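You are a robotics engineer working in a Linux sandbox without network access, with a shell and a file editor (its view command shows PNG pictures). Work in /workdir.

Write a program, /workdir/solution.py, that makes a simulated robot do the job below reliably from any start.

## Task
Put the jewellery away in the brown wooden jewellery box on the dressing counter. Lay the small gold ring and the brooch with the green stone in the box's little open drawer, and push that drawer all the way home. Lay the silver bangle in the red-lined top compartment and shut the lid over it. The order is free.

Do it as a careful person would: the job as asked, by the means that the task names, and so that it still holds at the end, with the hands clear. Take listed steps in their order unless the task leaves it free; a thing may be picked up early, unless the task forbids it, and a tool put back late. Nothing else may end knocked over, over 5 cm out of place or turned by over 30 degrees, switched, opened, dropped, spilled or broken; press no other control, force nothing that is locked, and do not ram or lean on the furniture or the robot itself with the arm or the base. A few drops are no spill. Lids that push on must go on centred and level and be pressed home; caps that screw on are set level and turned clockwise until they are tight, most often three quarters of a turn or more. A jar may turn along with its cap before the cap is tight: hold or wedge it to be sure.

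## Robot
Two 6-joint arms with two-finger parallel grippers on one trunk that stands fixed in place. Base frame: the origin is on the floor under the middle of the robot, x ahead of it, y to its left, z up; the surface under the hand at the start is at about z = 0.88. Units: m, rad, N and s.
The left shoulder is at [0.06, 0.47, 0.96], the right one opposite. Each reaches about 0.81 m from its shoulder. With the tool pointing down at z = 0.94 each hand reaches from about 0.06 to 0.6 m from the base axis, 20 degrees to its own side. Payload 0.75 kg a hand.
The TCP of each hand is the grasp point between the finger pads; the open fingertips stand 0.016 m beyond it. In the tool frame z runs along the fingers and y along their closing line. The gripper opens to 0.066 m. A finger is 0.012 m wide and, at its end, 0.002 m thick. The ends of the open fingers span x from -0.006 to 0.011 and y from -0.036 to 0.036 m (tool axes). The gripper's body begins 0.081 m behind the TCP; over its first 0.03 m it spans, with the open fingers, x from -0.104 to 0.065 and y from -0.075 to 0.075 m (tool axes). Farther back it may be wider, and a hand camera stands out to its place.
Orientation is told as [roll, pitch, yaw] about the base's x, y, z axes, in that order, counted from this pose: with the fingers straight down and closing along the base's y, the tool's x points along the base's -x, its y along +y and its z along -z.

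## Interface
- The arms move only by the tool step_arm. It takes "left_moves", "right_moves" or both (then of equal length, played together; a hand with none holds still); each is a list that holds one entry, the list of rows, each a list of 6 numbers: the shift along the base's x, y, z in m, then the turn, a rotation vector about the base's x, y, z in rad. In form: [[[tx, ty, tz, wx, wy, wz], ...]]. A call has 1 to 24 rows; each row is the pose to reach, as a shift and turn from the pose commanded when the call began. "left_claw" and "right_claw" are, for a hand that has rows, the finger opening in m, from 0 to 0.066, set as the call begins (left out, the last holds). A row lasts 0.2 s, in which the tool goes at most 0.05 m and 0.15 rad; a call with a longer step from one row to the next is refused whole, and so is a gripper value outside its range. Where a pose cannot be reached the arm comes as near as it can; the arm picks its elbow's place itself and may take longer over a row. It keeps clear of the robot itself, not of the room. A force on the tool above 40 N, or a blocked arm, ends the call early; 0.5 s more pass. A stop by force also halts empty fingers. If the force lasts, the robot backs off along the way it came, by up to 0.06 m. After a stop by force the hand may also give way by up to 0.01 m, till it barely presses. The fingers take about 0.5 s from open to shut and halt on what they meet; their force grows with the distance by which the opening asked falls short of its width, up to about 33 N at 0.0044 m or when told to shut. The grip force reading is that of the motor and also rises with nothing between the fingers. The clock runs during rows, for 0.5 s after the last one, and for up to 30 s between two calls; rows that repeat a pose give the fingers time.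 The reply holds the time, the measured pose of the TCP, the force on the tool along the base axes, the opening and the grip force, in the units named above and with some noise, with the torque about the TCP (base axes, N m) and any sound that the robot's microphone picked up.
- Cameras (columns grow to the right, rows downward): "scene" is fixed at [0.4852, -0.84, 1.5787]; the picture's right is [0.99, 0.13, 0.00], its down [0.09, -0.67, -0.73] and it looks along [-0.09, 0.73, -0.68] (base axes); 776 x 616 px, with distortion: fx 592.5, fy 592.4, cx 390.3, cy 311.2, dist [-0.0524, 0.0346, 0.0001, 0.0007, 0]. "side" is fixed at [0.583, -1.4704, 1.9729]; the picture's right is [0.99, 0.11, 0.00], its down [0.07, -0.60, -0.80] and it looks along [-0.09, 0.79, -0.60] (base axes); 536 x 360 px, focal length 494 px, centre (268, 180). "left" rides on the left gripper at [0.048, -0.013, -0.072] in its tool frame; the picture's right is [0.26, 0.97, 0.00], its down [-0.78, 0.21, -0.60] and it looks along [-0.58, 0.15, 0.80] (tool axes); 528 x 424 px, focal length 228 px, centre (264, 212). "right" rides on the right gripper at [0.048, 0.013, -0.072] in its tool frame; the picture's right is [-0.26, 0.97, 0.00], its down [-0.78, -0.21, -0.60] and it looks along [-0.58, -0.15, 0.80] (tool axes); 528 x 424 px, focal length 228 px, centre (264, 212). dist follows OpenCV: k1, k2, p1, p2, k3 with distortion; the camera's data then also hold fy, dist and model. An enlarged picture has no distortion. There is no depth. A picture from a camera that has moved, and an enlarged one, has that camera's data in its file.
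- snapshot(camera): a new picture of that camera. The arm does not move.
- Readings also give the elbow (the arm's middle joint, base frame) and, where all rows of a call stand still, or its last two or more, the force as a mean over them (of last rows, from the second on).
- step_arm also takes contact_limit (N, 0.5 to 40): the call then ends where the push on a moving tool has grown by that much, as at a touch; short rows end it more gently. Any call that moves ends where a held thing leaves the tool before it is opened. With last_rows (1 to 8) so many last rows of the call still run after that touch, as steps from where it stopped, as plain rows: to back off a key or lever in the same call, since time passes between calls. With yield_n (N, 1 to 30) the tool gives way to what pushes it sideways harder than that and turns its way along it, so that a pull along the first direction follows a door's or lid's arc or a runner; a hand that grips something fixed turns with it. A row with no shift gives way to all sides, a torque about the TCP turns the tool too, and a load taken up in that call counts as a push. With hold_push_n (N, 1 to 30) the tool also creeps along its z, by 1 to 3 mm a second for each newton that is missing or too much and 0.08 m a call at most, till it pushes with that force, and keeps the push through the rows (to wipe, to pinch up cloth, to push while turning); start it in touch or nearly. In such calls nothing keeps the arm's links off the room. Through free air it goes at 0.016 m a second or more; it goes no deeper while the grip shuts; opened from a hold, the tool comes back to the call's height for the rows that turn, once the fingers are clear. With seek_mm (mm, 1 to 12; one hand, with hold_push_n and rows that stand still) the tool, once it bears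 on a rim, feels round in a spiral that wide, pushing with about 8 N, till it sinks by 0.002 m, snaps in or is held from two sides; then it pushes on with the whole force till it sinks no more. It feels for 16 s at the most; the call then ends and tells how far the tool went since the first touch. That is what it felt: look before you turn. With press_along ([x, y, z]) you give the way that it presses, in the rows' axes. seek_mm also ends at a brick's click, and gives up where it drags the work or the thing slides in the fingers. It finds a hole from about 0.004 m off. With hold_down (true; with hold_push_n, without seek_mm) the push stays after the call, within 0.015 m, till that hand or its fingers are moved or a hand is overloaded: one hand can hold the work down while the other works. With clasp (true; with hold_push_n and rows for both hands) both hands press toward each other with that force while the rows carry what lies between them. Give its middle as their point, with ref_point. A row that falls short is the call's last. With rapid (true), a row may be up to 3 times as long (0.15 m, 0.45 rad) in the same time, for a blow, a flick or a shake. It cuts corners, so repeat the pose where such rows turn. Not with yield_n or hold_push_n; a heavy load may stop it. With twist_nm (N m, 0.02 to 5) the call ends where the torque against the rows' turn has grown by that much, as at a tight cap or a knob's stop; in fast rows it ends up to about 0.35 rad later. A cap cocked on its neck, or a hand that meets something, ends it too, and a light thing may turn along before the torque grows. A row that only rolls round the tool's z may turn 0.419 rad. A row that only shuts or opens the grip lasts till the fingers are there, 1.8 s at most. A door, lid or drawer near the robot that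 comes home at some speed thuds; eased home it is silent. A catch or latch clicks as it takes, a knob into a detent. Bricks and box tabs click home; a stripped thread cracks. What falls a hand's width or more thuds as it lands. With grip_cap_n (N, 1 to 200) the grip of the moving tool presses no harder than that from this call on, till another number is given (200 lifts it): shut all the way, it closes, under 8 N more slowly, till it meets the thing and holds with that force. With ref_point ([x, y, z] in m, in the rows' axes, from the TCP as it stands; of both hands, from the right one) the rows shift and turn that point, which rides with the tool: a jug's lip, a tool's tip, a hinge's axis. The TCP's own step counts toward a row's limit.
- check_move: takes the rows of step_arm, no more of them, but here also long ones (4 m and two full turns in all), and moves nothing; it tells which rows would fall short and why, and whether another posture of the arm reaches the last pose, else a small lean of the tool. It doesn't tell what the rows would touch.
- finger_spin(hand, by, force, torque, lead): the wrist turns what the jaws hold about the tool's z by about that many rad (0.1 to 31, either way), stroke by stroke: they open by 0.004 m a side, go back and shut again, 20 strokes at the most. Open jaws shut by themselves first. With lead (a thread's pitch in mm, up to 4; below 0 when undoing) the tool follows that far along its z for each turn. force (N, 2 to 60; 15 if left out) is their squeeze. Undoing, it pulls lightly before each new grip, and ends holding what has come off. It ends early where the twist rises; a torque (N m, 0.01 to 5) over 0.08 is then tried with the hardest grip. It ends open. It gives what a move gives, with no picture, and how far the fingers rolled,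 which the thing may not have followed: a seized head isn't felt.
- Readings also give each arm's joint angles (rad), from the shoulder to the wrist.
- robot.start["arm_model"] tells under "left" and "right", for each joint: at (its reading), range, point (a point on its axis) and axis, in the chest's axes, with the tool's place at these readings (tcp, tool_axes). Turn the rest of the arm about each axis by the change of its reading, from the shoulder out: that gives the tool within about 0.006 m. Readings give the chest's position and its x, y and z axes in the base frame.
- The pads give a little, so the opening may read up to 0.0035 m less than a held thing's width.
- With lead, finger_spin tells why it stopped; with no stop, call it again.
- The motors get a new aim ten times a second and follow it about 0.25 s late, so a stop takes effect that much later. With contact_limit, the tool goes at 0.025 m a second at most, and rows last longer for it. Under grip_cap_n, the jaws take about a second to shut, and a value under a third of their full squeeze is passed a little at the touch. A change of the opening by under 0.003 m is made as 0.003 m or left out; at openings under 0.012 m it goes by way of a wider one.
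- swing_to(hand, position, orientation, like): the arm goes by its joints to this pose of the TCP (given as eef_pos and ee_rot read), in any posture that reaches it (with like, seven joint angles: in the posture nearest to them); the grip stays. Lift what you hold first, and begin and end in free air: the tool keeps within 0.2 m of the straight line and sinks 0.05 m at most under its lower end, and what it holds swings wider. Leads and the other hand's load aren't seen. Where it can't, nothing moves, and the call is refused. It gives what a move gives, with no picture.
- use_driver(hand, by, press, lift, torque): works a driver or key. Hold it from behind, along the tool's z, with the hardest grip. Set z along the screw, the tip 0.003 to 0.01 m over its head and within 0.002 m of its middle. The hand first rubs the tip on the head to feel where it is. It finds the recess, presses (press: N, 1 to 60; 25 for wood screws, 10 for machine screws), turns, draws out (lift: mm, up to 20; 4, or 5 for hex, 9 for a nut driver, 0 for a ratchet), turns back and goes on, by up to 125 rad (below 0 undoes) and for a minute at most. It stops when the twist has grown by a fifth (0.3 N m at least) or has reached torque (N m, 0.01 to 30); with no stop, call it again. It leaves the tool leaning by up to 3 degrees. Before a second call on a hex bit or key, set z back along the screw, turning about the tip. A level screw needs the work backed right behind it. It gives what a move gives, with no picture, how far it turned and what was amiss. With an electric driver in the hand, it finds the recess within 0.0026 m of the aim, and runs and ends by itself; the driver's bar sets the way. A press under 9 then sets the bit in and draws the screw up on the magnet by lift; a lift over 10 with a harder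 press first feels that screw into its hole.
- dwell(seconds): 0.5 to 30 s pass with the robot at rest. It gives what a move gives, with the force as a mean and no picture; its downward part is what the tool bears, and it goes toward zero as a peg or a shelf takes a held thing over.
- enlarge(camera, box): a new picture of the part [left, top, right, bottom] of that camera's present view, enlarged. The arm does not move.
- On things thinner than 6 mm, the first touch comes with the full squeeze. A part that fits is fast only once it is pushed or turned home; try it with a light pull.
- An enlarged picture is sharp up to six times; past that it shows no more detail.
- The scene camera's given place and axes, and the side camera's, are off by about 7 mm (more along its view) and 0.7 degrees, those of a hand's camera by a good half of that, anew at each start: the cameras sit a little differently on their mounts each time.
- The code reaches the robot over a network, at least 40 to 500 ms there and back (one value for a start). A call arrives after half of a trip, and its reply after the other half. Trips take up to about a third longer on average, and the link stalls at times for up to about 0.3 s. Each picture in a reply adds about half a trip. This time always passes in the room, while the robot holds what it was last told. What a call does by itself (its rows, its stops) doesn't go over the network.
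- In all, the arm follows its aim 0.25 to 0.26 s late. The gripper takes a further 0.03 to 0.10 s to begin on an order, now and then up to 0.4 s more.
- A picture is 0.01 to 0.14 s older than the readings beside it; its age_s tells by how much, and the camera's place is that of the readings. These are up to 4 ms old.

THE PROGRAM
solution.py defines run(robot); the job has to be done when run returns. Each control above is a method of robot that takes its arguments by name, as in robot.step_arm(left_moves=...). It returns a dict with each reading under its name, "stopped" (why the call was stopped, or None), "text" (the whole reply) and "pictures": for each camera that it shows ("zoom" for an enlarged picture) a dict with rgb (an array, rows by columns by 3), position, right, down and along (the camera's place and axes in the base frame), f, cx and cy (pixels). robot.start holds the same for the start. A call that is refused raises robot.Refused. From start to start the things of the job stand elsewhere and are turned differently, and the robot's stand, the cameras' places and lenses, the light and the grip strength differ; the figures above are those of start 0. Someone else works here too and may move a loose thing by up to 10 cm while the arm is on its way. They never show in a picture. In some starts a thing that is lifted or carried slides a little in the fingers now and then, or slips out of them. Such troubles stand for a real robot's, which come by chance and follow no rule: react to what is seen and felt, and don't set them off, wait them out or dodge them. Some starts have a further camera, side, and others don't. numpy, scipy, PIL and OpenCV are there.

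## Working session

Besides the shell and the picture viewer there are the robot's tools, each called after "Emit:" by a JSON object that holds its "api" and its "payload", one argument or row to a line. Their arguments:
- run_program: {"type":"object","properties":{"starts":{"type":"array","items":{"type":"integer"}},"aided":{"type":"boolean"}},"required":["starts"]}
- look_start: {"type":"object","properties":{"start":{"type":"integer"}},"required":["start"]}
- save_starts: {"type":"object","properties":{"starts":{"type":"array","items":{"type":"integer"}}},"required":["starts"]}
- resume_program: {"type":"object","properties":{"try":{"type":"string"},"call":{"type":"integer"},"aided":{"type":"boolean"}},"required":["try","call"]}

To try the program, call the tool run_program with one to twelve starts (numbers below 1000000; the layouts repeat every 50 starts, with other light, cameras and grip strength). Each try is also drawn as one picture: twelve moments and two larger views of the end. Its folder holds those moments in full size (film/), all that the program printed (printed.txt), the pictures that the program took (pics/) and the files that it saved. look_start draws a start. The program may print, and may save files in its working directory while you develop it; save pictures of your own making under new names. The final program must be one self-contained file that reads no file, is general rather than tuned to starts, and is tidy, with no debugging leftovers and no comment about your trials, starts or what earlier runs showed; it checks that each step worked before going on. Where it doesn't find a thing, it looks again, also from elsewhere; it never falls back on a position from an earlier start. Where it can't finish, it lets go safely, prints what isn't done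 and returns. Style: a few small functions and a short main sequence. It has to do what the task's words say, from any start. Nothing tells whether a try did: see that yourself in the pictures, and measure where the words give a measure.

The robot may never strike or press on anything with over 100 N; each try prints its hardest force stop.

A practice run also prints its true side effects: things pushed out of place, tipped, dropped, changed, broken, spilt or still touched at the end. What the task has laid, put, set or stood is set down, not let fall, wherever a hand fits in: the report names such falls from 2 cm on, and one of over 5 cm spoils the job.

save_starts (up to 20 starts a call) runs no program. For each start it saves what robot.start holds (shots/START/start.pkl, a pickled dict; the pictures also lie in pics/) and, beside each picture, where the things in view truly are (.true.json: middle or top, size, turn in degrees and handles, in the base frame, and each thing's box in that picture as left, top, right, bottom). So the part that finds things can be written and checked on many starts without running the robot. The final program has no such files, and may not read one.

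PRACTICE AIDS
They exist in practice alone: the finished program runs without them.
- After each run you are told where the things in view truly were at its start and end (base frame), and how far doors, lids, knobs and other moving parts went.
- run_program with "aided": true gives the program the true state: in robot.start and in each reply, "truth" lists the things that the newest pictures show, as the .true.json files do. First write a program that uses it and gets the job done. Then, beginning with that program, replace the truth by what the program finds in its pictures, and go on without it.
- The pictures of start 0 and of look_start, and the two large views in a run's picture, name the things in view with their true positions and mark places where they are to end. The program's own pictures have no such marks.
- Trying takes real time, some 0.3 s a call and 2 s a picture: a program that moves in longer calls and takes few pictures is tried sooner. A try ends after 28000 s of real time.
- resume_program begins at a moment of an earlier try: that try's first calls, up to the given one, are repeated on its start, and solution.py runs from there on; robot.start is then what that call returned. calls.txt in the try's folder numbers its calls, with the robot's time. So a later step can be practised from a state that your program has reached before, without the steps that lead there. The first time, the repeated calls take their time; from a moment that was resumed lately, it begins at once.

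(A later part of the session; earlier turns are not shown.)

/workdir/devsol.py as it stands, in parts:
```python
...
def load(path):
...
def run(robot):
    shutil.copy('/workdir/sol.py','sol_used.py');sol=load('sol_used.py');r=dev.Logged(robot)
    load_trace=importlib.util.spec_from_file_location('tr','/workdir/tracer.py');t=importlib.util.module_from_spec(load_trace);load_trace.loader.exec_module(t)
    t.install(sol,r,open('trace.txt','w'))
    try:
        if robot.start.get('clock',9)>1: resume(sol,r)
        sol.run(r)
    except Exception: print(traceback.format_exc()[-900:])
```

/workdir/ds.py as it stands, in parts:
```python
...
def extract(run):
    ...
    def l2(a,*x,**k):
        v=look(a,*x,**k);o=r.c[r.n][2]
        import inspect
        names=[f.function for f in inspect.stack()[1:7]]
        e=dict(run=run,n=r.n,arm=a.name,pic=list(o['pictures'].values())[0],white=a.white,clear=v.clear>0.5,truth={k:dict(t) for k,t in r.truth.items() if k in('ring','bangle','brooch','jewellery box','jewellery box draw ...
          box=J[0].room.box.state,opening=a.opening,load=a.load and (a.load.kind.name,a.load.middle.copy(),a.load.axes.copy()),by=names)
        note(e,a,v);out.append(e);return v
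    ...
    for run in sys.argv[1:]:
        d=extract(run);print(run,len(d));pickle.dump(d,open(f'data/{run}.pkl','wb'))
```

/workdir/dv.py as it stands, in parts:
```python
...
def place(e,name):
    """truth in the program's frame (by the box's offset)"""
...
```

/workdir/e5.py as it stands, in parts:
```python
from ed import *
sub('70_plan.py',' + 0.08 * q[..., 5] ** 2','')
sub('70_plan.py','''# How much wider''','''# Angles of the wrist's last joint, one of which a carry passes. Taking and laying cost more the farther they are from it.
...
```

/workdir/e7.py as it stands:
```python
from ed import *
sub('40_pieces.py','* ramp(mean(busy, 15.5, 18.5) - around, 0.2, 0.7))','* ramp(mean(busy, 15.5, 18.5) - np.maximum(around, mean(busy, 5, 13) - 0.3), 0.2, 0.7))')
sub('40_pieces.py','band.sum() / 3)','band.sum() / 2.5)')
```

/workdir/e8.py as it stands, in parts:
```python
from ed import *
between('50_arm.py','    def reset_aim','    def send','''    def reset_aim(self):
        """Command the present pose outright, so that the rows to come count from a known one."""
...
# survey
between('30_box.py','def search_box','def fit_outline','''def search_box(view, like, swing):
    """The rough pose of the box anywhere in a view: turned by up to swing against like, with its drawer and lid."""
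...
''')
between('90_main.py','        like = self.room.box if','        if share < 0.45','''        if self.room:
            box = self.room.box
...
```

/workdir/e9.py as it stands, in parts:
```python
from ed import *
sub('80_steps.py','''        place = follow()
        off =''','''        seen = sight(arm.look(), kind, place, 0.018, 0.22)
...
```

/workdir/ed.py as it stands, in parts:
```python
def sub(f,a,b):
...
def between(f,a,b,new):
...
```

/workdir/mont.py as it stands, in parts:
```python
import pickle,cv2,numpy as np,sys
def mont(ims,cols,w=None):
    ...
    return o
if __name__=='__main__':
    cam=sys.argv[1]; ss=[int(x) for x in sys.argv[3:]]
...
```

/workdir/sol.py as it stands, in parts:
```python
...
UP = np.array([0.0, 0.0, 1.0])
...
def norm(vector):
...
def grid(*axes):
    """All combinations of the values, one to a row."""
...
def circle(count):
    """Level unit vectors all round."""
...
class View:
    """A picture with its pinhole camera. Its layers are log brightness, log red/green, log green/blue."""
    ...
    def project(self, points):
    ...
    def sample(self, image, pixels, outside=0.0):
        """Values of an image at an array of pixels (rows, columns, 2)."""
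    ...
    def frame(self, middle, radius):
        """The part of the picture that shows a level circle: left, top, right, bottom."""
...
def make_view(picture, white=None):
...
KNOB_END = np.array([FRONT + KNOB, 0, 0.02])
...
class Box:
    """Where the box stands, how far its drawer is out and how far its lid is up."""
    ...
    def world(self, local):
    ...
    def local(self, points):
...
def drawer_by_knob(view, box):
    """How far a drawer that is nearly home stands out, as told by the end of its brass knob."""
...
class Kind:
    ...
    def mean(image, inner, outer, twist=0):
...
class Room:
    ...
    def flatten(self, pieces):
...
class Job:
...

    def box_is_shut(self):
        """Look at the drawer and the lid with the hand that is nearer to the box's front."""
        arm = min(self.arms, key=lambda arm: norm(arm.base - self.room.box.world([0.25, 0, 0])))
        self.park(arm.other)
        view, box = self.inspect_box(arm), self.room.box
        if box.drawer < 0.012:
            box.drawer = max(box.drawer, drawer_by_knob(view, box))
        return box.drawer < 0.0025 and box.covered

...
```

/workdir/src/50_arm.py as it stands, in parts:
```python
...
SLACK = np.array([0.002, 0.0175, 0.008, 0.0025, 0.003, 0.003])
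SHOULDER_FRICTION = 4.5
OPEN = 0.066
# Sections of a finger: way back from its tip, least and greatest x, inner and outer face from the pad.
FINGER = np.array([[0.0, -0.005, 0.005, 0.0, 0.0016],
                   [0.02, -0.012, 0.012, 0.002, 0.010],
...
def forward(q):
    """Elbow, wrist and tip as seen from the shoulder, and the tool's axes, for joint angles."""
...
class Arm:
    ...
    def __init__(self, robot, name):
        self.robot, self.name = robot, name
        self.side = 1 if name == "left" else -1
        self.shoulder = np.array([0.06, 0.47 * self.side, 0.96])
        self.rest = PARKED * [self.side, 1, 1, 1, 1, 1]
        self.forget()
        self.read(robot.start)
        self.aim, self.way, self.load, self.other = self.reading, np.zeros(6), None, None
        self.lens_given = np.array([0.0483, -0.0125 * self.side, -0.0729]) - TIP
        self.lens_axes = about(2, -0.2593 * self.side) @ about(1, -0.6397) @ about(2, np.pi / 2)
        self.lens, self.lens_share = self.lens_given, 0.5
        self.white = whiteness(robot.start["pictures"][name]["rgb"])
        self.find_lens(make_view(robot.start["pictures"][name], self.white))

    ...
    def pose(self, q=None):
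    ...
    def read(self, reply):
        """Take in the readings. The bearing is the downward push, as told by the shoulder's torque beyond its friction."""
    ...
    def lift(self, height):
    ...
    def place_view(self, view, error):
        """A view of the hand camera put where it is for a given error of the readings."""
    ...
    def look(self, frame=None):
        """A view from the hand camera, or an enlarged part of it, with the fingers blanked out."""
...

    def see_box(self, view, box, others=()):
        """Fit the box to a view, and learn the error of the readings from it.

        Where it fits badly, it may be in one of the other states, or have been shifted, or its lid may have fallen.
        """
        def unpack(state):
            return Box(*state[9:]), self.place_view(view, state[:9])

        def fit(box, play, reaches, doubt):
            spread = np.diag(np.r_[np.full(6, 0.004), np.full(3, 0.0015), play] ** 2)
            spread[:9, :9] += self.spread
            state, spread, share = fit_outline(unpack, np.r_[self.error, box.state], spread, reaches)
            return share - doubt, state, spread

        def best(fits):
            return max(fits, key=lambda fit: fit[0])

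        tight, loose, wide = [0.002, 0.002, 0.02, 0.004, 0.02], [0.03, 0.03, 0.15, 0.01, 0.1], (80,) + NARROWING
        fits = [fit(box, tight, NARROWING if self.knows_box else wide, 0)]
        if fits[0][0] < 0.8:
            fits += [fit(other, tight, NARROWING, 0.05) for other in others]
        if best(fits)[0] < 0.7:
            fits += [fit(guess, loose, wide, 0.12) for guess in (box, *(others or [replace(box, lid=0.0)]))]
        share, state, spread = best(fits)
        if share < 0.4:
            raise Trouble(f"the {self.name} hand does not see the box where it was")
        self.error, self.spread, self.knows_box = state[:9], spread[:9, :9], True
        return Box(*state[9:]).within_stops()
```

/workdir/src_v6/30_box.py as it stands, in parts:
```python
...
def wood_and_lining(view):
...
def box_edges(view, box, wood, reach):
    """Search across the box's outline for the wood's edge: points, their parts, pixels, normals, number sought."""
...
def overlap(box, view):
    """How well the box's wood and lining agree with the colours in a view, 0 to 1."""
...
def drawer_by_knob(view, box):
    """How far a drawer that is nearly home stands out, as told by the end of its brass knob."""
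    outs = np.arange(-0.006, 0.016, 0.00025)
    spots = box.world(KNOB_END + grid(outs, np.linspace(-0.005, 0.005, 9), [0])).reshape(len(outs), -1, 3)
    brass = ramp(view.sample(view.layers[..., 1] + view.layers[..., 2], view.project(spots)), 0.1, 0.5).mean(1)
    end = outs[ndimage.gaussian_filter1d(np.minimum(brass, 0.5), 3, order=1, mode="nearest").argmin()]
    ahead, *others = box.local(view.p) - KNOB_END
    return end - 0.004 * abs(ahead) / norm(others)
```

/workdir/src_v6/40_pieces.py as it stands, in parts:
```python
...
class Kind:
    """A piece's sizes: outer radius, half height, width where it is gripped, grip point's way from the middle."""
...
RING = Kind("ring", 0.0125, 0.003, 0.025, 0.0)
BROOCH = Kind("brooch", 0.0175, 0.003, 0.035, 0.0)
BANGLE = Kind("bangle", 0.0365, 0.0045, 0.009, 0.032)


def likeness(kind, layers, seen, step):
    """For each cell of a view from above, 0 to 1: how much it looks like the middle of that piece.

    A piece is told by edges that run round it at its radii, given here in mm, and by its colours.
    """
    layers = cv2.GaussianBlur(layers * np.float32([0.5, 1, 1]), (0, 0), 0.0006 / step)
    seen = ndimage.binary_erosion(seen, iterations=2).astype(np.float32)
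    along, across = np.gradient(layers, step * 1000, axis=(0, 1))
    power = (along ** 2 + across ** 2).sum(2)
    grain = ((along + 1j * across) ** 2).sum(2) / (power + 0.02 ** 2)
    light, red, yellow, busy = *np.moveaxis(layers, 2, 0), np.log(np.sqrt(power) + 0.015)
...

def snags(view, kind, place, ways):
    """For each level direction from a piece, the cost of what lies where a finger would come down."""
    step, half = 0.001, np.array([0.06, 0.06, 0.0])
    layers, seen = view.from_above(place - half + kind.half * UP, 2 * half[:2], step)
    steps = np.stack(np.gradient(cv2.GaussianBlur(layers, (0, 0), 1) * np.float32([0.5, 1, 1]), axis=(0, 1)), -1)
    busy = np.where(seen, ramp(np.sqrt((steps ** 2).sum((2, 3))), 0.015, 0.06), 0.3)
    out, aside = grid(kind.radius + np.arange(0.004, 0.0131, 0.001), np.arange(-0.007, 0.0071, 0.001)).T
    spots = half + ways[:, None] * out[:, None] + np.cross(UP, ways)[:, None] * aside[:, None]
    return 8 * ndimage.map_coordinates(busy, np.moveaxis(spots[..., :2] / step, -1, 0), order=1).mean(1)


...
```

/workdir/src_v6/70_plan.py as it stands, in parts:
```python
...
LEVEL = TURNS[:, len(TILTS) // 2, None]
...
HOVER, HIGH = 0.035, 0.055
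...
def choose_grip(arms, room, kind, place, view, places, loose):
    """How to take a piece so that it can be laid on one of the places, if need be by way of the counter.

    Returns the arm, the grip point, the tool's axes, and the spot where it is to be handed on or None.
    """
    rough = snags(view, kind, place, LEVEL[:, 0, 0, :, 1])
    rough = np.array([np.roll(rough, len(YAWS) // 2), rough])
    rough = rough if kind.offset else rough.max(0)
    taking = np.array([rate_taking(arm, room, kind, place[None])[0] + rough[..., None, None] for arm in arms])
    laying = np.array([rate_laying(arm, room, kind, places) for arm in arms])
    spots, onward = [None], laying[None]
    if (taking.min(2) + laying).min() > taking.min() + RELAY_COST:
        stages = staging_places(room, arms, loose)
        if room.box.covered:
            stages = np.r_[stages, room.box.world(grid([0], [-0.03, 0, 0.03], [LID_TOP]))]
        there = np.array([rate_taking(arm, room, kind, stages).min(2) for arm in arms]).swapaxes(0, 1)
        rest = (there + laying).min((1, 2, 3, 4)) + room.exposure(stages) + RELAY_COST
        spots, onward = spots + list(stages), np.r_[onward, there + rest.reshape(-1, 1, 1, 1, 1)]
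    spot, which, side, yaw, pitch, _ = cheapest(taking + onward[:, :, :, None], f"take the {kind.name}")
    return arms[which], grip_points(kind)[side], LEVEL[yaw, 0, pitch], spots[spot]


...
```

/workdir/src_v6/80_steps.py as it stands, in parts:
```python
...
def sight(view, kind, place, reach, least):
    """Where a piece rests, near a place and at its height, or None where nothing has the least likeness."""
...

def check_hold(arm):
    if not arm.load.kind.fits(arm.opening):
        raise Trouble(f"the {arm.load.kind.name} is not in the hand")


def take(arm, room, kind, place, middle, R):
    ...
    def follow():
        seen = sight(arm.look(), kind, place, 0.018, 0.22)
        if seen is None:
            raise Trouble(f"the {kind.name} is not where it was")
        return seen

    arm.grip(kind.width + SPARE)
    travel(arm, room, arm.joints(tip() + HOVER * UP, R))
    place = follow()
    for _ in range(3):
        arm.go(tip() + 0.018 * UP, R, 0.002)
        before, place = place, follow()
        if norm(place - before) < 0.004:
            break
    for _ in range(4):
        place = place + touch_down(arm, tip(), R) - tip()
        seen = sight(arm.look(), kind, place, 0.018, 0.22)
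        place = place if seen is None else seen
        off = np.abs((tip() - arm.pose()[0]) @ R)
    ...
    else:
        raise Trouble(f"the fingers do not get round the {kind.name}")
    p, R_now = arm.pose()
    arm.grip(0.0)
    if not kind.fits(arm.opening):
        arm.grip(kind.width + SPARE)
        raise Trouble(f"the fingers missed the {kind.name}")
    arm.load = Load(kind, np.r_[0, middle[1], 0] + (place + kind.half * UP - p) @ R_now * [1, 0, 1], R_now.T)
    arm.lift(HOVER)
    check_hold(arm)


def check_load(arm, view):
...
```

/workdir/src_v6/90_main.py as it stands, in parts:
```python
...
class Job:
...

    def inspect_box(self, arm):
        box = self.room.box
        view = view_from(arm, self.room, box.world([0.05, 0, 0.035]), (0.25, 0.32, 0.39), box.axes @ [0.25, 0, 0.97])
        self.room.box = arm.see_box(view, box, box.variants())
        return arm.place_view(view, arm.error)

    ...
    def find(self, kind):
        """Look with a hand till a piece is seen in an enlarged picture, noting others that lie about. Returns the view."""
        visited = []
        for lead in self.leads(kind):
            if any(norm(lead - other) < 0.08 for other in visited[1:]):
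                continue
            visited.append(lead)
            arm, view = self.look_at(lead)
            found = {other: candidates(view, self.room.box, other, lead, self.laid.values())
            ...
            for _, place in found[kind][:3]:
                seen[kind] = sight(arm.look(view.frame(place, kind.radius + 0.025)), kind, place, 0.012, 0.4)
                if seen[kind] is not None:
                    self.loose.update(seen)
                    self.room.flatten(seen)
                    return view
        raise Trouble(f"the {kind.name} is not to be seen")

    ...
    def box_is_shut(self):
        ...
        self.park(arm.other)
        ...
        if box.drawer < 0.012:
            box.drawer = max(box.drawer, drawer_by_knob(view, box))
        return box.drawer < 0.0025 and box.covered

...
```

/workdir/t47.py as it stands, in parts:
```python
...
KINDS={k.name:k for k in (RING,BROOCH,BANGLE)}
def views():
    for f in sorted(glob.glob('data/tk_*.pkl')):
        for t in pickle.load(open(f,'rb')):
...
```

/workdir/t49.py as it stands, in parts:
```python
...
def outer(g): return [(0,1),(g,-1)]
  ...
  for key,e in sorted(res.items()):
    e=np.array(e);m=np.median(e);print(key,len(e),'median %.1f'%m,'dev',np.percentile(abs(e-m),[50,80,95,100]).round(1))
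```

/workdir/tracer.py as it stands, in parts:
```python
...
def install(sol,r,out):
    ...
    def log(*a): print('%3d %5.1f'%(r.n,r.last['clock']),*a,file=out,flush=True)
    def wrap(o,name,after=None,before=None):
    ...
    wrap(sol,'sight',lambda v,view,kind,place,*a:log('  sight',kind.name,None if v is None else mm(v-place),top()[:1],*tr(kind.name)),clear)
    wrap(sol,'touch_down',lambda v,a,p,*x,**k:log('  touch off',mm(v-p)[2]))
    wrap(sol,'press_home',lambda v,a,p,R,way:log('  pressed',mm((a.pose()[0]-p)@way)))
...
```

View /workdir/v/a.png

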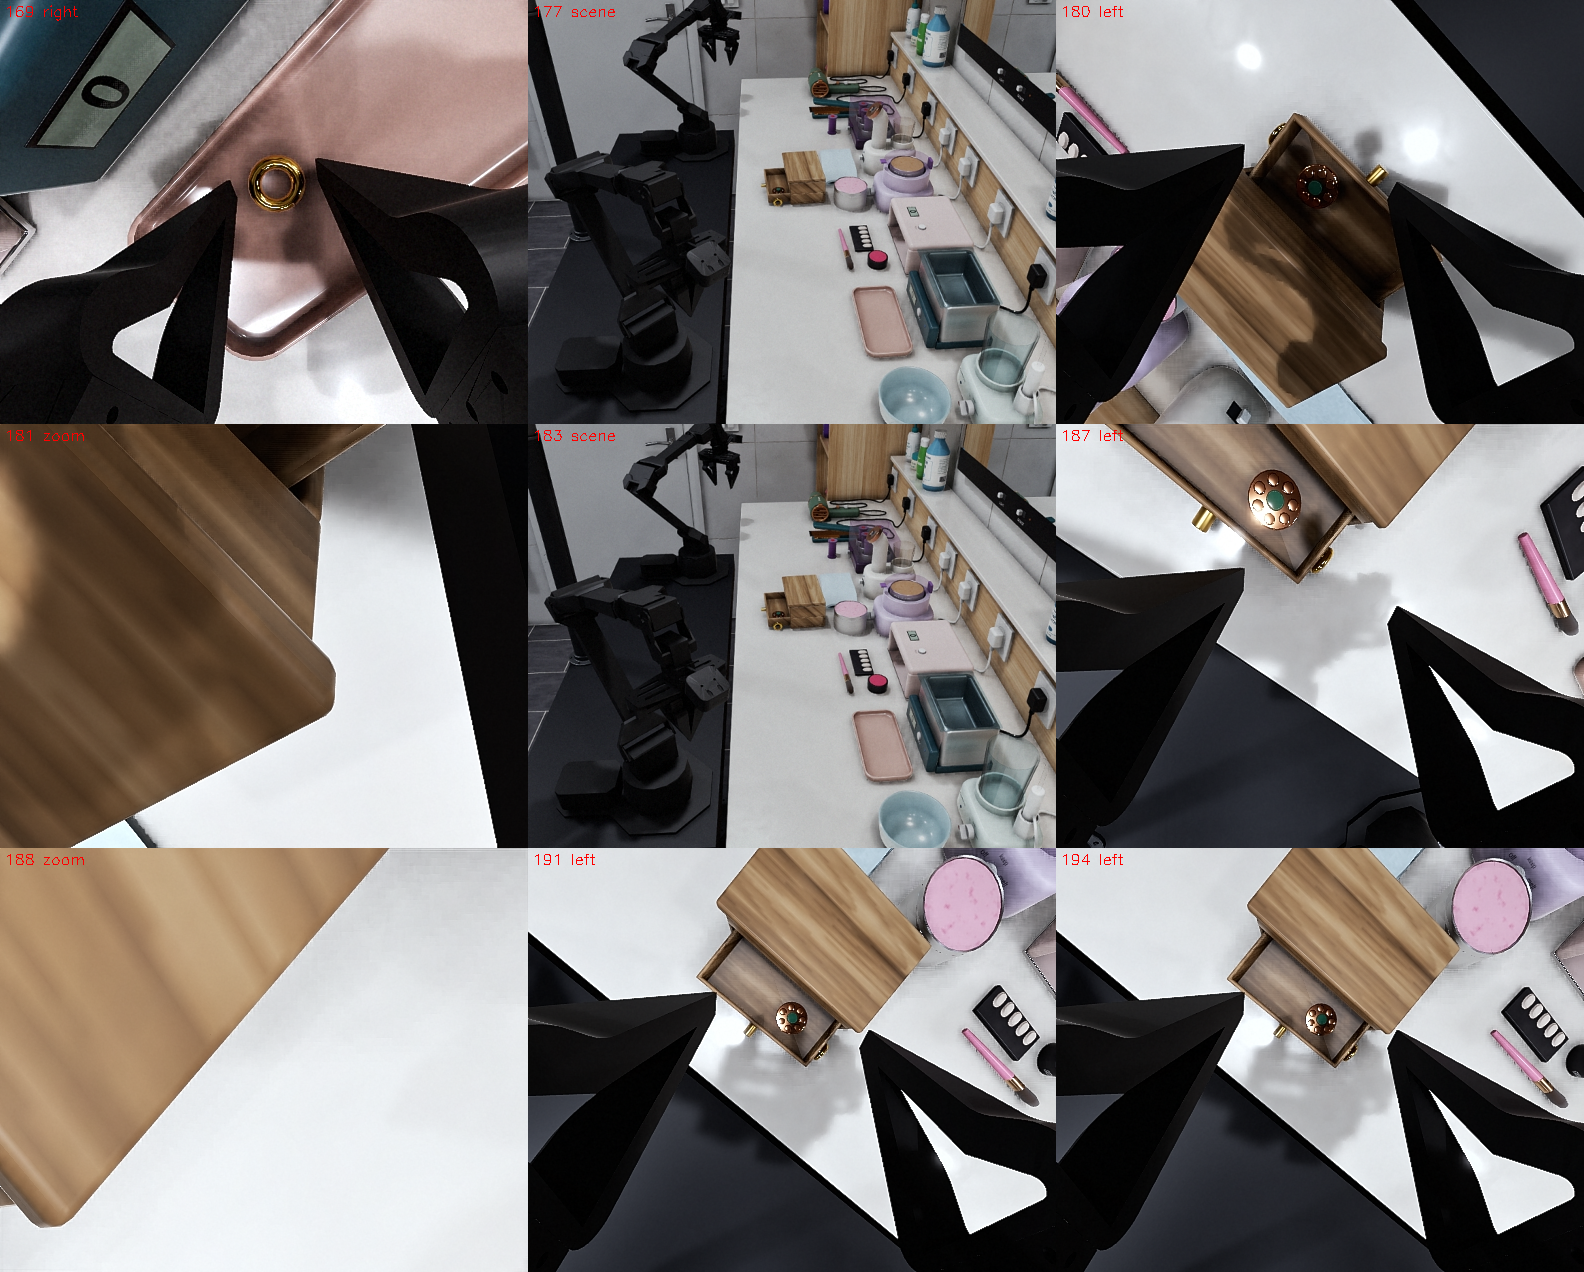

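```bash
cd /workdir; python - <<'EOF'
from ed import *
f='40_pieces.py'
sub(f,'''BANGLE = Kind("bangle", 0.0365, 0.0045, 0.009, 0.032)
''','''BANGLE = Kind("bangle", 0.0365, 0.0045, 0.009, 0.032)
# A circle on each piece, by radius and height, and how many mm beside it a picture has edges and has none.
RIMS = {RING: (0.0093, 0.003, [-3, 3], [-4.2, 4.2]),
        BROOCH: (0.0172, 0.0055, [0, 0], [-1.3, 1.3]),
        BANGLE: (0.0305, 0.0045, [-3, -1, 1, 3], [-5.6, -4.8, 4.8, 5.6])}
''')
sub(f,'''def snags(view''','''def range_piece(view, kind, place):
    """Where a piece that is seen toward a place rests, as told by its apparent size."""
    radius, height, sharp, calm = RIMS[kind]
    middle, ways = place + kind.half * UP, circle(32)
    scale = 0.001 * view.f / norm(middle - view.p)
    layers = cv2.GaussianBlur(view.layers * np.float32([0.5, 1, 1]), (0, 0), max(0.25 * scale, 0.5))
    busy = np.log(np.sqrt((np.stack(np.gradient(layers, axis=(0, 1))) ** 2).sum((0, 3))) + np.float32(0.06 / scale))
    aside = np.cross(np.cross(UP, ways), view.p - middle - radius * ways)
    points = radius * ways + 0.001 * np.reshape(sharp + calm, (-1, 1, 1)) * aside / norm(aside)[:, None]
    axes = np.array([(middle - view.p) / norm(middle - view.p), *view.R.T[:2]])
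    for count, step in ((9, 0.003), (4, 0.001)):
        trials = middle + step * grid(range(-count, count + 1), *[np.linspace(-1.4, 1.4, 11)] * 2) @ axes
        pixels = view.project(trials[:, None] + points.reshape(-1, 3))
        edges, clear = (view.sample(image, pixels).reshape(len(trials), 2, -1, len(ways)) for image in (busy, view.clear))
        clear = clear.min((1, 2)) > 0.99
        middle = trials[(((edges[:, 0] - edges[:, 1]).sum(1) * clear).sum(1) / np.maximum(clear.sum(1), 10)).argmax()]
    return middle - height * UP


def snags(view''')
f='50_arm.py'
sub(f,'''    def see_box(self''','''    def learn_height(self, point, height, doubt):
        """Correct the error of the readings by a point, seen from the hand, whose height is known. Returns where it then is."""
        p, R = self.pose()

        def carried(error):
            _, _, tip, axes = forward(self.reading + error[:6])
            return self.shoulder + error[6:] + tip + axes @ ((point - p) @ R)

        slopes = np.array([carried(self.error + 1e-5 * e)[2] - point[2] for e in np.eye(9)]) / 1e-5
        spread = self.spread + np.diag(DRIFT ** 2)
        gain = spread @ slopes / (slopes @ spread @ slopes + doubt ** 2)
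        self.error, self.spread = self.error + gain * (height - point[2]), spread - np.outer(gain, slopes @ spread)
        return carried(self.error)

    def see_box(self''')
sub(f,'np.r_[np.full(6, 0.004), np.full(3, 0.0015), play]','np.r_[DRIFT, play]')
sub(f,'''SHOULDER_FRICTION = 4.5
''','''SHOULDER_FRICTION = 4.5
# How much the error of the readings may change from one look to the next.
DRIFT = np.r_[np.full(6, 0.004), np.full(3, 0.0015)]
''')
sub(f,'''self.aim, self.way, self.load, self.other = self.reading, np.zeros(6), None, None''','''self.aim, self.way, self.load, self.other, self.misses = self.reading, np.zeros(6), None, None, []''')
f='80_steps.py'
sub(f,'''def check_hold(arm):''','''def locate(arm, view, kind, place, reach, least):
    """Like sight, but the piece's apparent size first tells the arm how high its hand truly is."""
    seen = sight(view, kind, place, reach, least)
    if seen is None:
        return None
    seen = arm.learn_height(range_piece(view, kind, seen), place[2], 0.1 * kind.radius)
    return sight(arm.place_view(view, arm.error), kind, np.r_[seen[:2], place[2]], reach, least)


def check_hold(arm):''')
sub(f,'''        seen = sight(arm.look(), kind, place, 0.018, 0.22)
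        if seen is None:
            raise''','''        seen = locate(arm, arm.look(), kind, place, 0.025, 0.22)
        if seen is None:
            raise''')
sub(f,'''    place = follow()
    for _ in range(3):''','''    place = follow()
    arm.misses.append(R[:, 1])
    for _ in range(3):''')
sub(f,'''    arm.lift(HOVER)
    check_hold(arm)
''','''    arm.lift(HOVER)
    check_hold(arm)
    arm.misses.clear()
''')
f='70_plan.py'
sub(f,'''    rough = snags(view, kind, place, LEVEL[:, 0, 0, :, 1])
''','''    ways = LEVEL[:, 0, 0, :, 1]
    rough = snags(view, kind, place, ways) + sum(2 * (ways @ way) ** 8 for arm in arms for way in arm.misses)
''')
sub(f,'''    Returns the arm, the grip point,''','''    Grips that have missed cost more. Returns the arm, the grip point,''')
f='90_main.py'
sub(f,'''seen[kind] = sight(arm.look(view.frame(place, kind.radius + 0.025)), kind, place, 0.012, 0.4)''','''seen[kind] = locate(arm, arm.look(view.frame(place, kind.radius + 0.025)), kind, place, 0.012, 0.4)''')
sub(f,'''                    self.room.flatten(seen)
                    return view''','''                    self.room.flatten(seen)
                    return arm.place_view(view, arm.error)''')
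EOF
sh build.sh; grep -n "Grips that have" -A2 src/70_plan.py; cat > t54.py <<'EOF'
"""range_piece on hover/low views (tk data) and on zoom views (ds data) against the touch height"""
from t47 import *
import os
res={}
for f in sorted(glob.glob('data/tk_*.pkl')):
    run=f[8:-4];D=pickle.load(open(f'data/{run}.pkl','rb')) if os.path.exists(f'data/{run}.pkl') else []
    for t in pickle.load(open(f,'rb')):
        if not t['ok'] or run in('019_start17','019_start23','019_start24'): continue
        k=KINDS[t['kind']];ref=t['touch'][-1]
        for i,v in enumerate(t['views']):
            if v['seen'] is None or v['touches']: continue
            view=View(v['layers'].astype(np.float32),v['p'],v['R'],v['f'],v['centre'],v['clear'].astype(np.float32))
            res.setdefault((k.name,'hover' if i==0 else 'low'),[]).append((range_piece(view,k,v['seen'])[2]-ref)*1e3)
        Z=[d for d in D if d['n']<=t['n'] and d['by'][0]=='find' and d['pic']['f']>300]
        if Z and Z[-1]['arm']==t['arm']:
            d=Z[-1];view=replace(make_view(d['pic'],d['white']),p=d['p'],R=d['R'],clear=d['clear'].astype(np.float32));pl=t['views'][0]['place'];s=sight(view,k,pl,0.012,.4)
            if s is not None:
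                res.setdefault((k.name,'zoom'),[]).append((range_piece(view,k,s)[2]-ref)*1e3);res.setdefault((k.name,'none'),[]).append((pl[2]-ref)*1e3)
for key,e in sorted(res.items()):
    e=np.array(e);m=np.median(e);print(key,len(e),'median %.1f'%m,'dev',np.percentile(abs(e-m),[50,80,95,100]).round(1))
EOF
sleep 400; grep -c start o1.txt o2.txt; OMP_NUM_THREADS=1 python t54.py
```

```text
111:    Grips that have missed cost more. Returns the arm, the grip point, the tool's axes, and the spot where it is to be handed on or None.
112-    """
113-    ways = LEVEL[:, 0, 0, :, 1]
o1.txt:0
o2.txt:0
('bangle', 'hover') 33 median -1.6 dev [1.4 3.  4.1 5.5]
('bangle', 'low') 34 median -2.3 dev [ 1.4  2.8  5.3 17.1]
('bangle', 'none') 10 median -8.5 dev [1.8 5.  6.9 7.7]
('bangle', 'zoom') 10 median -1.9 dev [ 3.2 10.1 13.9 15.1]
('brooch', 'hover') 31 median -0.0 dev [0.9 1.7 3.1 3.5]
('brooch', 'low') 32 median -0.0 dev [0.5 0.9 1.8 2.8]
('brooch', 'none') 9 median -7.8 dev [2.2 3.7 4.1 4.3]
('brooch', 'zoom') 9 median 2.9 dev [0.9 1.2 1.8 2.2]
('ring', 'hover') 28 median 0.0 dev [1.  1.8 2.8 3.4]
('ring', 'low') 28 median -0.5 dev [1.4 2.1 2.8 2.9]
('ring', 'none') 8 median -8.0 dev [3.  5.1 6.2 6.6]
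('ring', 'zoom') 8 median -0.5 dev [1.2 2.  2.2 2.3]
```

```bash
cd /workdir; python - <<'EOF'
from ed import *
f='40_pieces.py'
between(f,'# A circle on each piece','\n\ndef likeness','''# A circle on each piece, by radius and height; how many mm beside it a picture has edges and has none; how surely that tells its size.
RIMS = {RING: (0.0093, 0.003, [-3, 3], [-4.2, 4.2], 0.015),
        BROOCH: (0.0172, 0.0055, [0, 0], [-1.3, 1.3], 0.015),
        BANGLE: (0.0302, 0.0045, [-3, -1, 1, 3], [-5.6, -4.8, 4.8, 5.6], 0.045)}
''')
sub(f,'''rests, as told by its apparent size."""
    radius, height, sharp, calm = RIMS[kind]''','''rests, as told by its apparent size, and the doubt of that."""
    radius, height, sharp, calm, doubt = RIMS[kind]''')
sub(f,'    return middle - height * UP\n','    return middle - height * UP, doubt * norm(middle - view.p)\n')
sub('50_arm.py','def learn_height(self, point, height, doubt):','def learn_height(self, point, doubt, height):')
sub('80_steps.py','arm.learn_height(range_piece(view, kind, seen), place[2], 0.1 * kind.radius)','arm.learn_height(*range_piece(view, kind, seen), place[2])')
sub('70_plan.py','''    Grips that have missed cost more. Returns the arm, the grip point, the tool's axes, and the spot where it is to be handed on or None.''','''    Returns the arm, the grip point, the tool's axes, and the spot where it is to be handed on or None.''')
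sub('70_plan.py','''    """How to take a piece so that it can be laid on one of the places, if need be by way of the counter.''','''    """How to take a piece, not as in a miss, so that it can be laid on one of the places, if need be by way of the counter.''')
EOF
sh build.sh; python - <<'EOF'
s=open('/workdir/tracer.py').read()
s=s.replace("    wrap(sol,'touch_down'","    wrap(sol.Arm,'learn_height',lambda v,a,pt,d,h:log('  height %.1f -> %.1f'%((pt[2]-h)*1e3,(v[2]-h)*1e3),'moved',mm(v-pt)))\n    wrap(sol,'touch_down'")
open('/workdir/tracer.py','w').write(s)
EOF
sleep 240; ls data/01[79]*
```

```text
data/017_start10.pkl
data/017_start11.pkl
data/017_start12.pkl
data/017_start13.pkl
data/017_start19.pkl
data/017_start3.pkl
data/017_start5.pkl
data/017_start6.pkl
data/017_start8.pkl
data/017_start9.pkl
data/019_start17.pkl
data/019_start18.pkl
data/019_start20.pkl
data/019_start22.pkl
data/019_start23.pkl
data/019_start24.pkl
data/019_start25.pkl
data/019_start27.pkl
data/019_start30.pkl
```

```bash
cd /workdir; sleep 200; cat > t55.py <<'EOF'
from sol import *
import pickle,glob,sys
from mont import mont
def mk(d): return replace(make_view(d['pic'],d['white']),p=d['p'],R=d['R'],clear=d['clear'].astype(np.float32))
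def items():
    for f in sorted(glob.glob('data/01[79]_*.pkl')):
        for d in pickle.load(open(f,'rb')):
            t=d['truth'].get('jewellery box drawer',{}).get('now')
            if 'box_is_shut' in d['by'] and t is not None and t<.02: yield d,mk(d),Box(*d['box']),t
def rgbof(L):
    r=np.exp(L[...,1]);g=np.exp(-L[...,2]);k=np.exp(L[...,0])*3/(r+1+g);return np.clip(np.dstack([k*g,k,k*r])-8,0,255).astype(np.uint8)
def knob2(view,box):
    outs=np.arange(-0.008,0.016,0.00025)
    L=view.sample(view.layers,view.project(box.world(KNOB_END+grid(outs,[-0.009,-0.007,-0.002,0,0.002,0.007,0.009],[0])).reshape(len(outs),-1,3)))
    d=(L[:,2:5].mean(1)-(L[:,:2].mean(1)+L[:,5:].mean(1))/2)
    s=ndimage.gaussian_filter1d(d[:,1]+d[:,2],3,order=1,mode='nearest')
    ahead,*others=box.local(view.p)-KNOB_END
    return outs[s.argmin()]-0.004*abs(ahead)/norm(others)
if __name__=='__main__':
    ims=[];I=list(items());pickle.dump(I,open('data/knob.pk','wb'))
    for d,v,box,t in I:
        m=knob2(v,box);old=drawer_by_knob(v,box)
        y,x=np.meshgrid(np.arange(-.02,.02,.0002),np.arange(.025,-.025,-.0002));im=rgbof(v.sample(v.layers,v.project(box.world(KNOB_END+np.dstack([x,y,0*x])))))
        ahead,*others=box.local(v.p)-KNOB_END;c=0.004*abs(ahead)/norm(others)
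        for dd,col in((t+c,(0,255,0)),(m+c,(0,0,255))): cv2.line(im,(0,int((.025-dd)/.0002)),(60,int((.025-dd)/.0002)),col)
        cv2.putText(im,'%s %d'%(d['run'][2:].replace('_start','/'),d['n']),(2,14),0,.5,(255,0,0));cv2.putText(im,'t%.1f n%.1f o%.1f f%.1f'%(t*1e3,m*1e3,old*1e3,box.drawer*1e3),(2,30),0,.45,(255,0,0));ims.append(im)
    cv2.imwrite('v/a.png',mont(ims,8))
EOF
OMP_NUM_THREADS=1 python t55.py; ls data/019*|wc -l
```

```text
12
```

View /workdir/v/a.png

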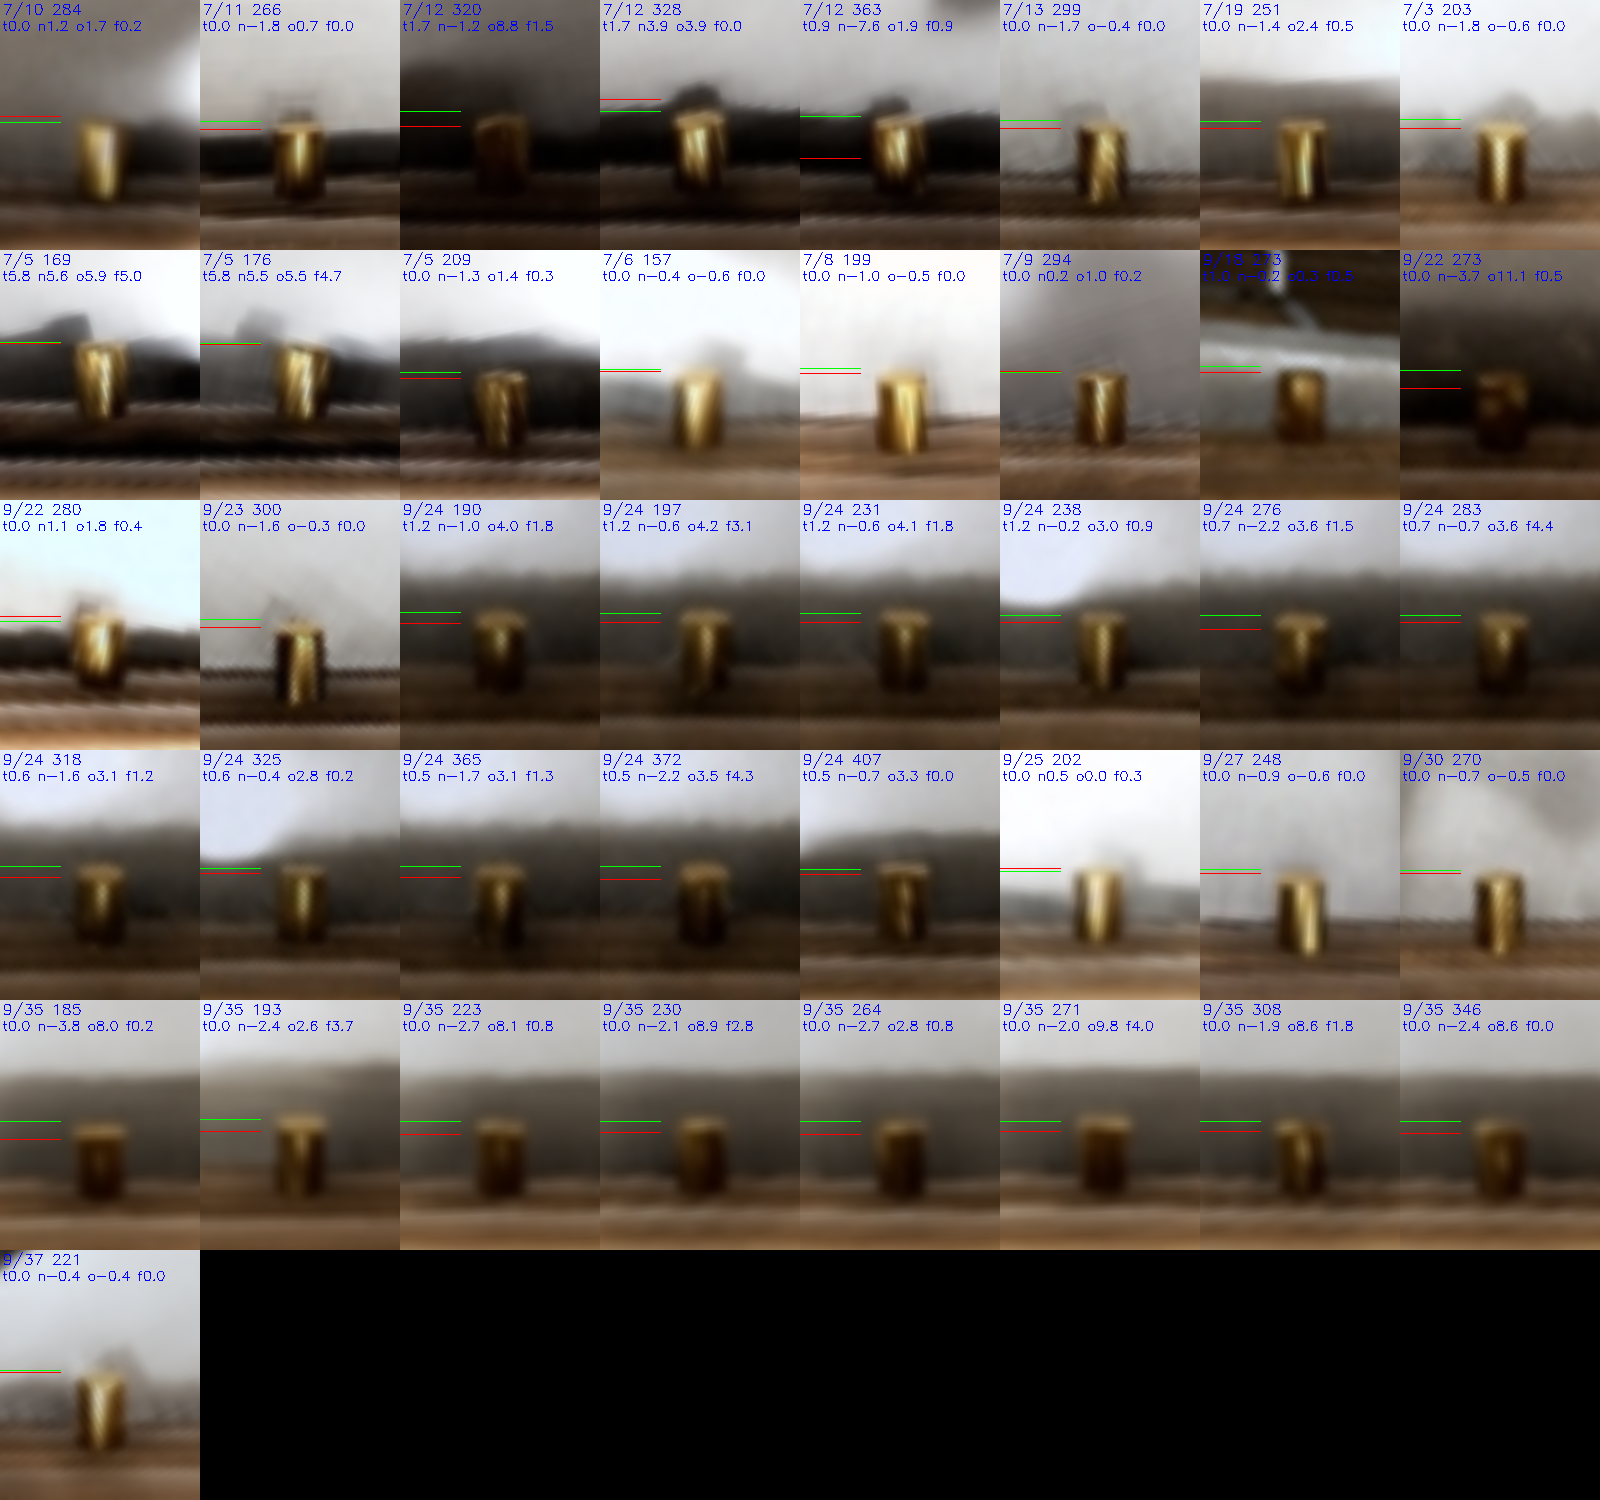

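```bash
cd /workdir; cat > t56.py <<'EOF'
from t55 import *
I=pickle.load(open('data/knob.pk','rb'))
def knob3(view,box,frac,mode):
    outs=np.arange(-0.008,0.018,0.00025)
    px=view.project(box.world(KNOB_END+grid(outs,[-0.009,-0.007,-0.0025,-0.001,0.001,0.0025,0.007,0.009],[0])).reshape(len(outs),-1,3))
    light,red,yellow=np.moveaxis(view.sample(view.layers,px),2,0)
    b=np.exp(light)*(red+yellow) if mode&1 else np.exp(light)*np.tanh((red+yellow)/2)
    d=b[:,2:6].mean(1)-(b[:,[0,1,6,7]].mean(1) if mode&2 else 0)
    if mode&4: d=np.minimum(d,frac*d.max());end=outs[ndimage.gaussian_filter1d(d,3,order=1,mode='nearest').argmin()]
    else: end=outs[np.flatnonzero(d>frac*d.max())[-1]]
    ahead,*others=box.local(view.p)-KNOB_END
    return end-0.004*abs(ahead)/norm(others)
for mode in(0,1,2,3,5,6,7):
  for frac in(.3,.4,.5,.7,1):
    if frac==1 and not mode&4: continue
    e=np.array([(knob3(v,box,frac,mode)-t)*1e3 for d,v,box,t in I]);print(mode,frac,'med %.1f'%np.median(e),np.sort(e)[[0,1,2,-3,-2,-1]].round(1))
EOF
OMP_NUM_THREADS=1 python t56.py
```

```text
0 0.3 med 2.1 [-0.5 -0.1  0.   9.5 15.1 16.8]
0 0.4 med 1.3 [-0.7 -0.4 -0.3  2.6  2.8 16.8]
0 0.5 med 0.5 [-1.2 -0.7 -0.6  1.6  1.9  2. ]
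0 0.7 med -0.3 [-2.  -1.6 -1.5  0.6  0.8  0.8]
1 0.3 med 1.9 [-0.7 -0.1  0.   8.3 14.8 16.8]
1 0.4 med 1.1 [-1.  -0.5 -0.4  2.1  2.4  2.5]
1 0.5 med 0.5 [-1.2 -0.9 -0.8  1.6  1.6  1.8]
1 0.7 med -0.5 [-2.  -1.6 -1.6  0.4  0.5  0.6]
2 0.3 med 0.8 [-0.7  0.   0.   1.6  1.8  3.3]
2 0.4 med 0.4 [-1.  -0.4 -0.4  1.3  1.5  2.6]
2 0.5 med 0.1 [-1.2 -0.8 -0.7  0.9  1.   2.1]
2 0.7 med -0.7 [-2.  -1.6 -1.5  0.1  0.3  1.1]
3 0.3 med 0.7 [-0.7 -0.2 -0.1  1.6  1.8  3.3]
3 0.4 med 0.3 [-1.  -0.5 -0.4  1.1  1.3  2.3]
3 0.5 med -0.2 [-1.2 -0.9 -0.9  0.8  0.8  1.8]
3 0.7 med -0.9 [-2.  -1.7 -1.7  0.   0.   1.1]
5 0.3 med 2.8 [ 0.   0.8  0.9 10.4 11.3 11.6]
5 0.4 med 2.0 [-0.2  0.5  0.6 10.4 11.3 11.6]
5 0.5 med 1.4 [-0.2  0.1  0.3  2.4  2.5  2.6]
5 0.7 med 0.6 [-0.5 -0.4 -0.3  1.6  1.8  1.8]
5 1 med -0.0 [-0.8 -0.7 -0.7  0.9  1.   1.3]
6 0.3 med 1.6 [0.  0.8 0.8 2.6 2.8 5.8]
6 0.4 med 1.3 [-0.2  0.5  0.6  2.3  2.5  3.3]
6 0.5 med 1.0 [-0.2  0.2  0.3  2.   2.1  2.8]
6 0.7 med 0.4 [-0.5 -0.3 -0.2  1.5  1.6  2.1]
6 1 med -0.0 [-1.1 -0.9 -0.7  1.   1.1  1.3]
7 0.3 med 1.6 [0.  0.8 0.8 2.4 2.5 5.8]
7 0.4 med 1.1 [-0.2  0.4  0.4  2.1  2.3  3.3]
7 0.5 med 0.9 [-0.2  0.1  0.1  1.9  2.   2.8]
7 0.7 med 0.3 [-0.7 -0.4 -0.4  1.3  1.3  2.1]
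7 1 med -0.1 [-1.1 -0.9 -0.9  0.8  0.9  1.3]
```

```bash
cd /workdir; python - <<'EOF'
from ed import *
f='30_box.py'
between(f,'    spots = box.world(KNOB_END + grid(outs','    ahead, *others','''    spots = box.world(KNOB_END + grid(outs, np.linspace(-0.0025, 0.0025, 4), [0])).reshape(len(outs), -1, 3)
    light, red, yellow = np.moveaxis(view.sample(view.layers, view.project(spots)), 2, 0)
    brass = (np.exp(light) * (red + yellow)).mean(1)
    end = outs[ndimage.gaussian_filter1d(brass, 3, order=1, mode="nearest").argmin()]
''')
sub('90_main.py','box.drawer = max(box.drawer, drawer_by_knob(view, box))','box.drawer = max(drawer_by_knob(view, box), 0)')
EOF
sh build.sh; cat > t57.py <<'EOF'
from t55 import *
np.set_printoptions(precision=2,suppress=True,linewidth=200)
def share(view,box):
    wood=wood_and_lining(view)[0];pts,own,px,nm,n=box_edges(view,box,wood,3)
    return (np.abs(((px-view.project(pts))*nm).sum(1))<1.5).sum()/n if len(pts) else 0
rows=[]
for f in sorted(glob.glob('data/01[79]_*.pkl')):
    for d in pickle.load(open(f,'rb')):
        t=d['truth'].get('jewellery box drawer',{}).get('now')
        if 'inspect_box' not in d['by'] or t is None: continue
        v=mk(d);box=Box(*d['box']);outs=np.linspace(0,.06,5);bs=[replace(box,drawer=o) for o in outs]
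        rows.append((d['run'],d['n'],t,np.array([overlap(b,v) for b in bs]),np.array([share(v,b) for b in bs])))
pickle.dump(rows,open('data/var.pk','wb'))
for w in(0,1,2,4,100):
    mg=[]
    for run,n,t,o,s in rows:
        k=int(round(t/.015));c=s+w*o;mg.append((c[k]-np.delete(c,k).max())/(1+w))
    mg=np.array(mg);print(w,len(mg),(mg<0).sum(),np.sort(mg)[:8])
for run,n,t,o,s in rows:
    k=int(round(t/.015))
    if o.argmax()!=k or s.argmax()!=k and s.max()-s[k]>.1: print(run,n,t,o,s)
EOF
OMP_NUM_THREADS=1 python t57.py
```

```text
0 216 18 [-0.14 -0.13 -0.07 -0.07 -0.06 -0.06 -0.05 -0.04]
1 216 1 [-0.02  0.    0.    0.01  0.01  0.01  0.02  0.02]
2 216 1 [-0.    0.01  0.02  0.02  0.02  0.02  0.03  0.03]
4 216 3 [-0.01 -0.01 -0.    0.01  0.01  0.01  0.02  0.02]
100 216 6 [-0.06 -0.05 -0.03 -0.01 -0.   -0.    0.    0.  ]
017_start5 9 0.06 [0.82 0.85 0.86 0.85 0.86] [0.68 0.64 0.71 0.69 0.79]
017_start5 43 0.06 [0.8  0.83 0.83 0.82 0.82] [0.68 0.65 0.61 0.74 0.78]
017_start9 69 0.06 [0.78 0.75 0.72 0.73 0.75] [0.82 0.74 0.72 0.73 0.92]
019_start17 9 0.06 [0.85 0.88 0.86 0.85 0.87] [0.81 0.69 0.67 0.7  0.92]
019_start20 213 0.06 [0.66 0.69 0.72 0.76 0.81] [0.85 0.59 0.59 0.56 0.72]
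019_start20 235 0.06 [0.66 0.69 0.71 0.76 0.81] [0.87 0.6  0.59 0.55 0.72]
019_start22 273 0.0 [0.83 0.89 0.86 0.77 0.69] [0.84 0.66 0.48 0.46 0.44]
019_start25 9 0.06 [0.85 0.82 0.79 0.78 0.8 ] [0.75 0.68 0.67 0.66 0.9 ]
```

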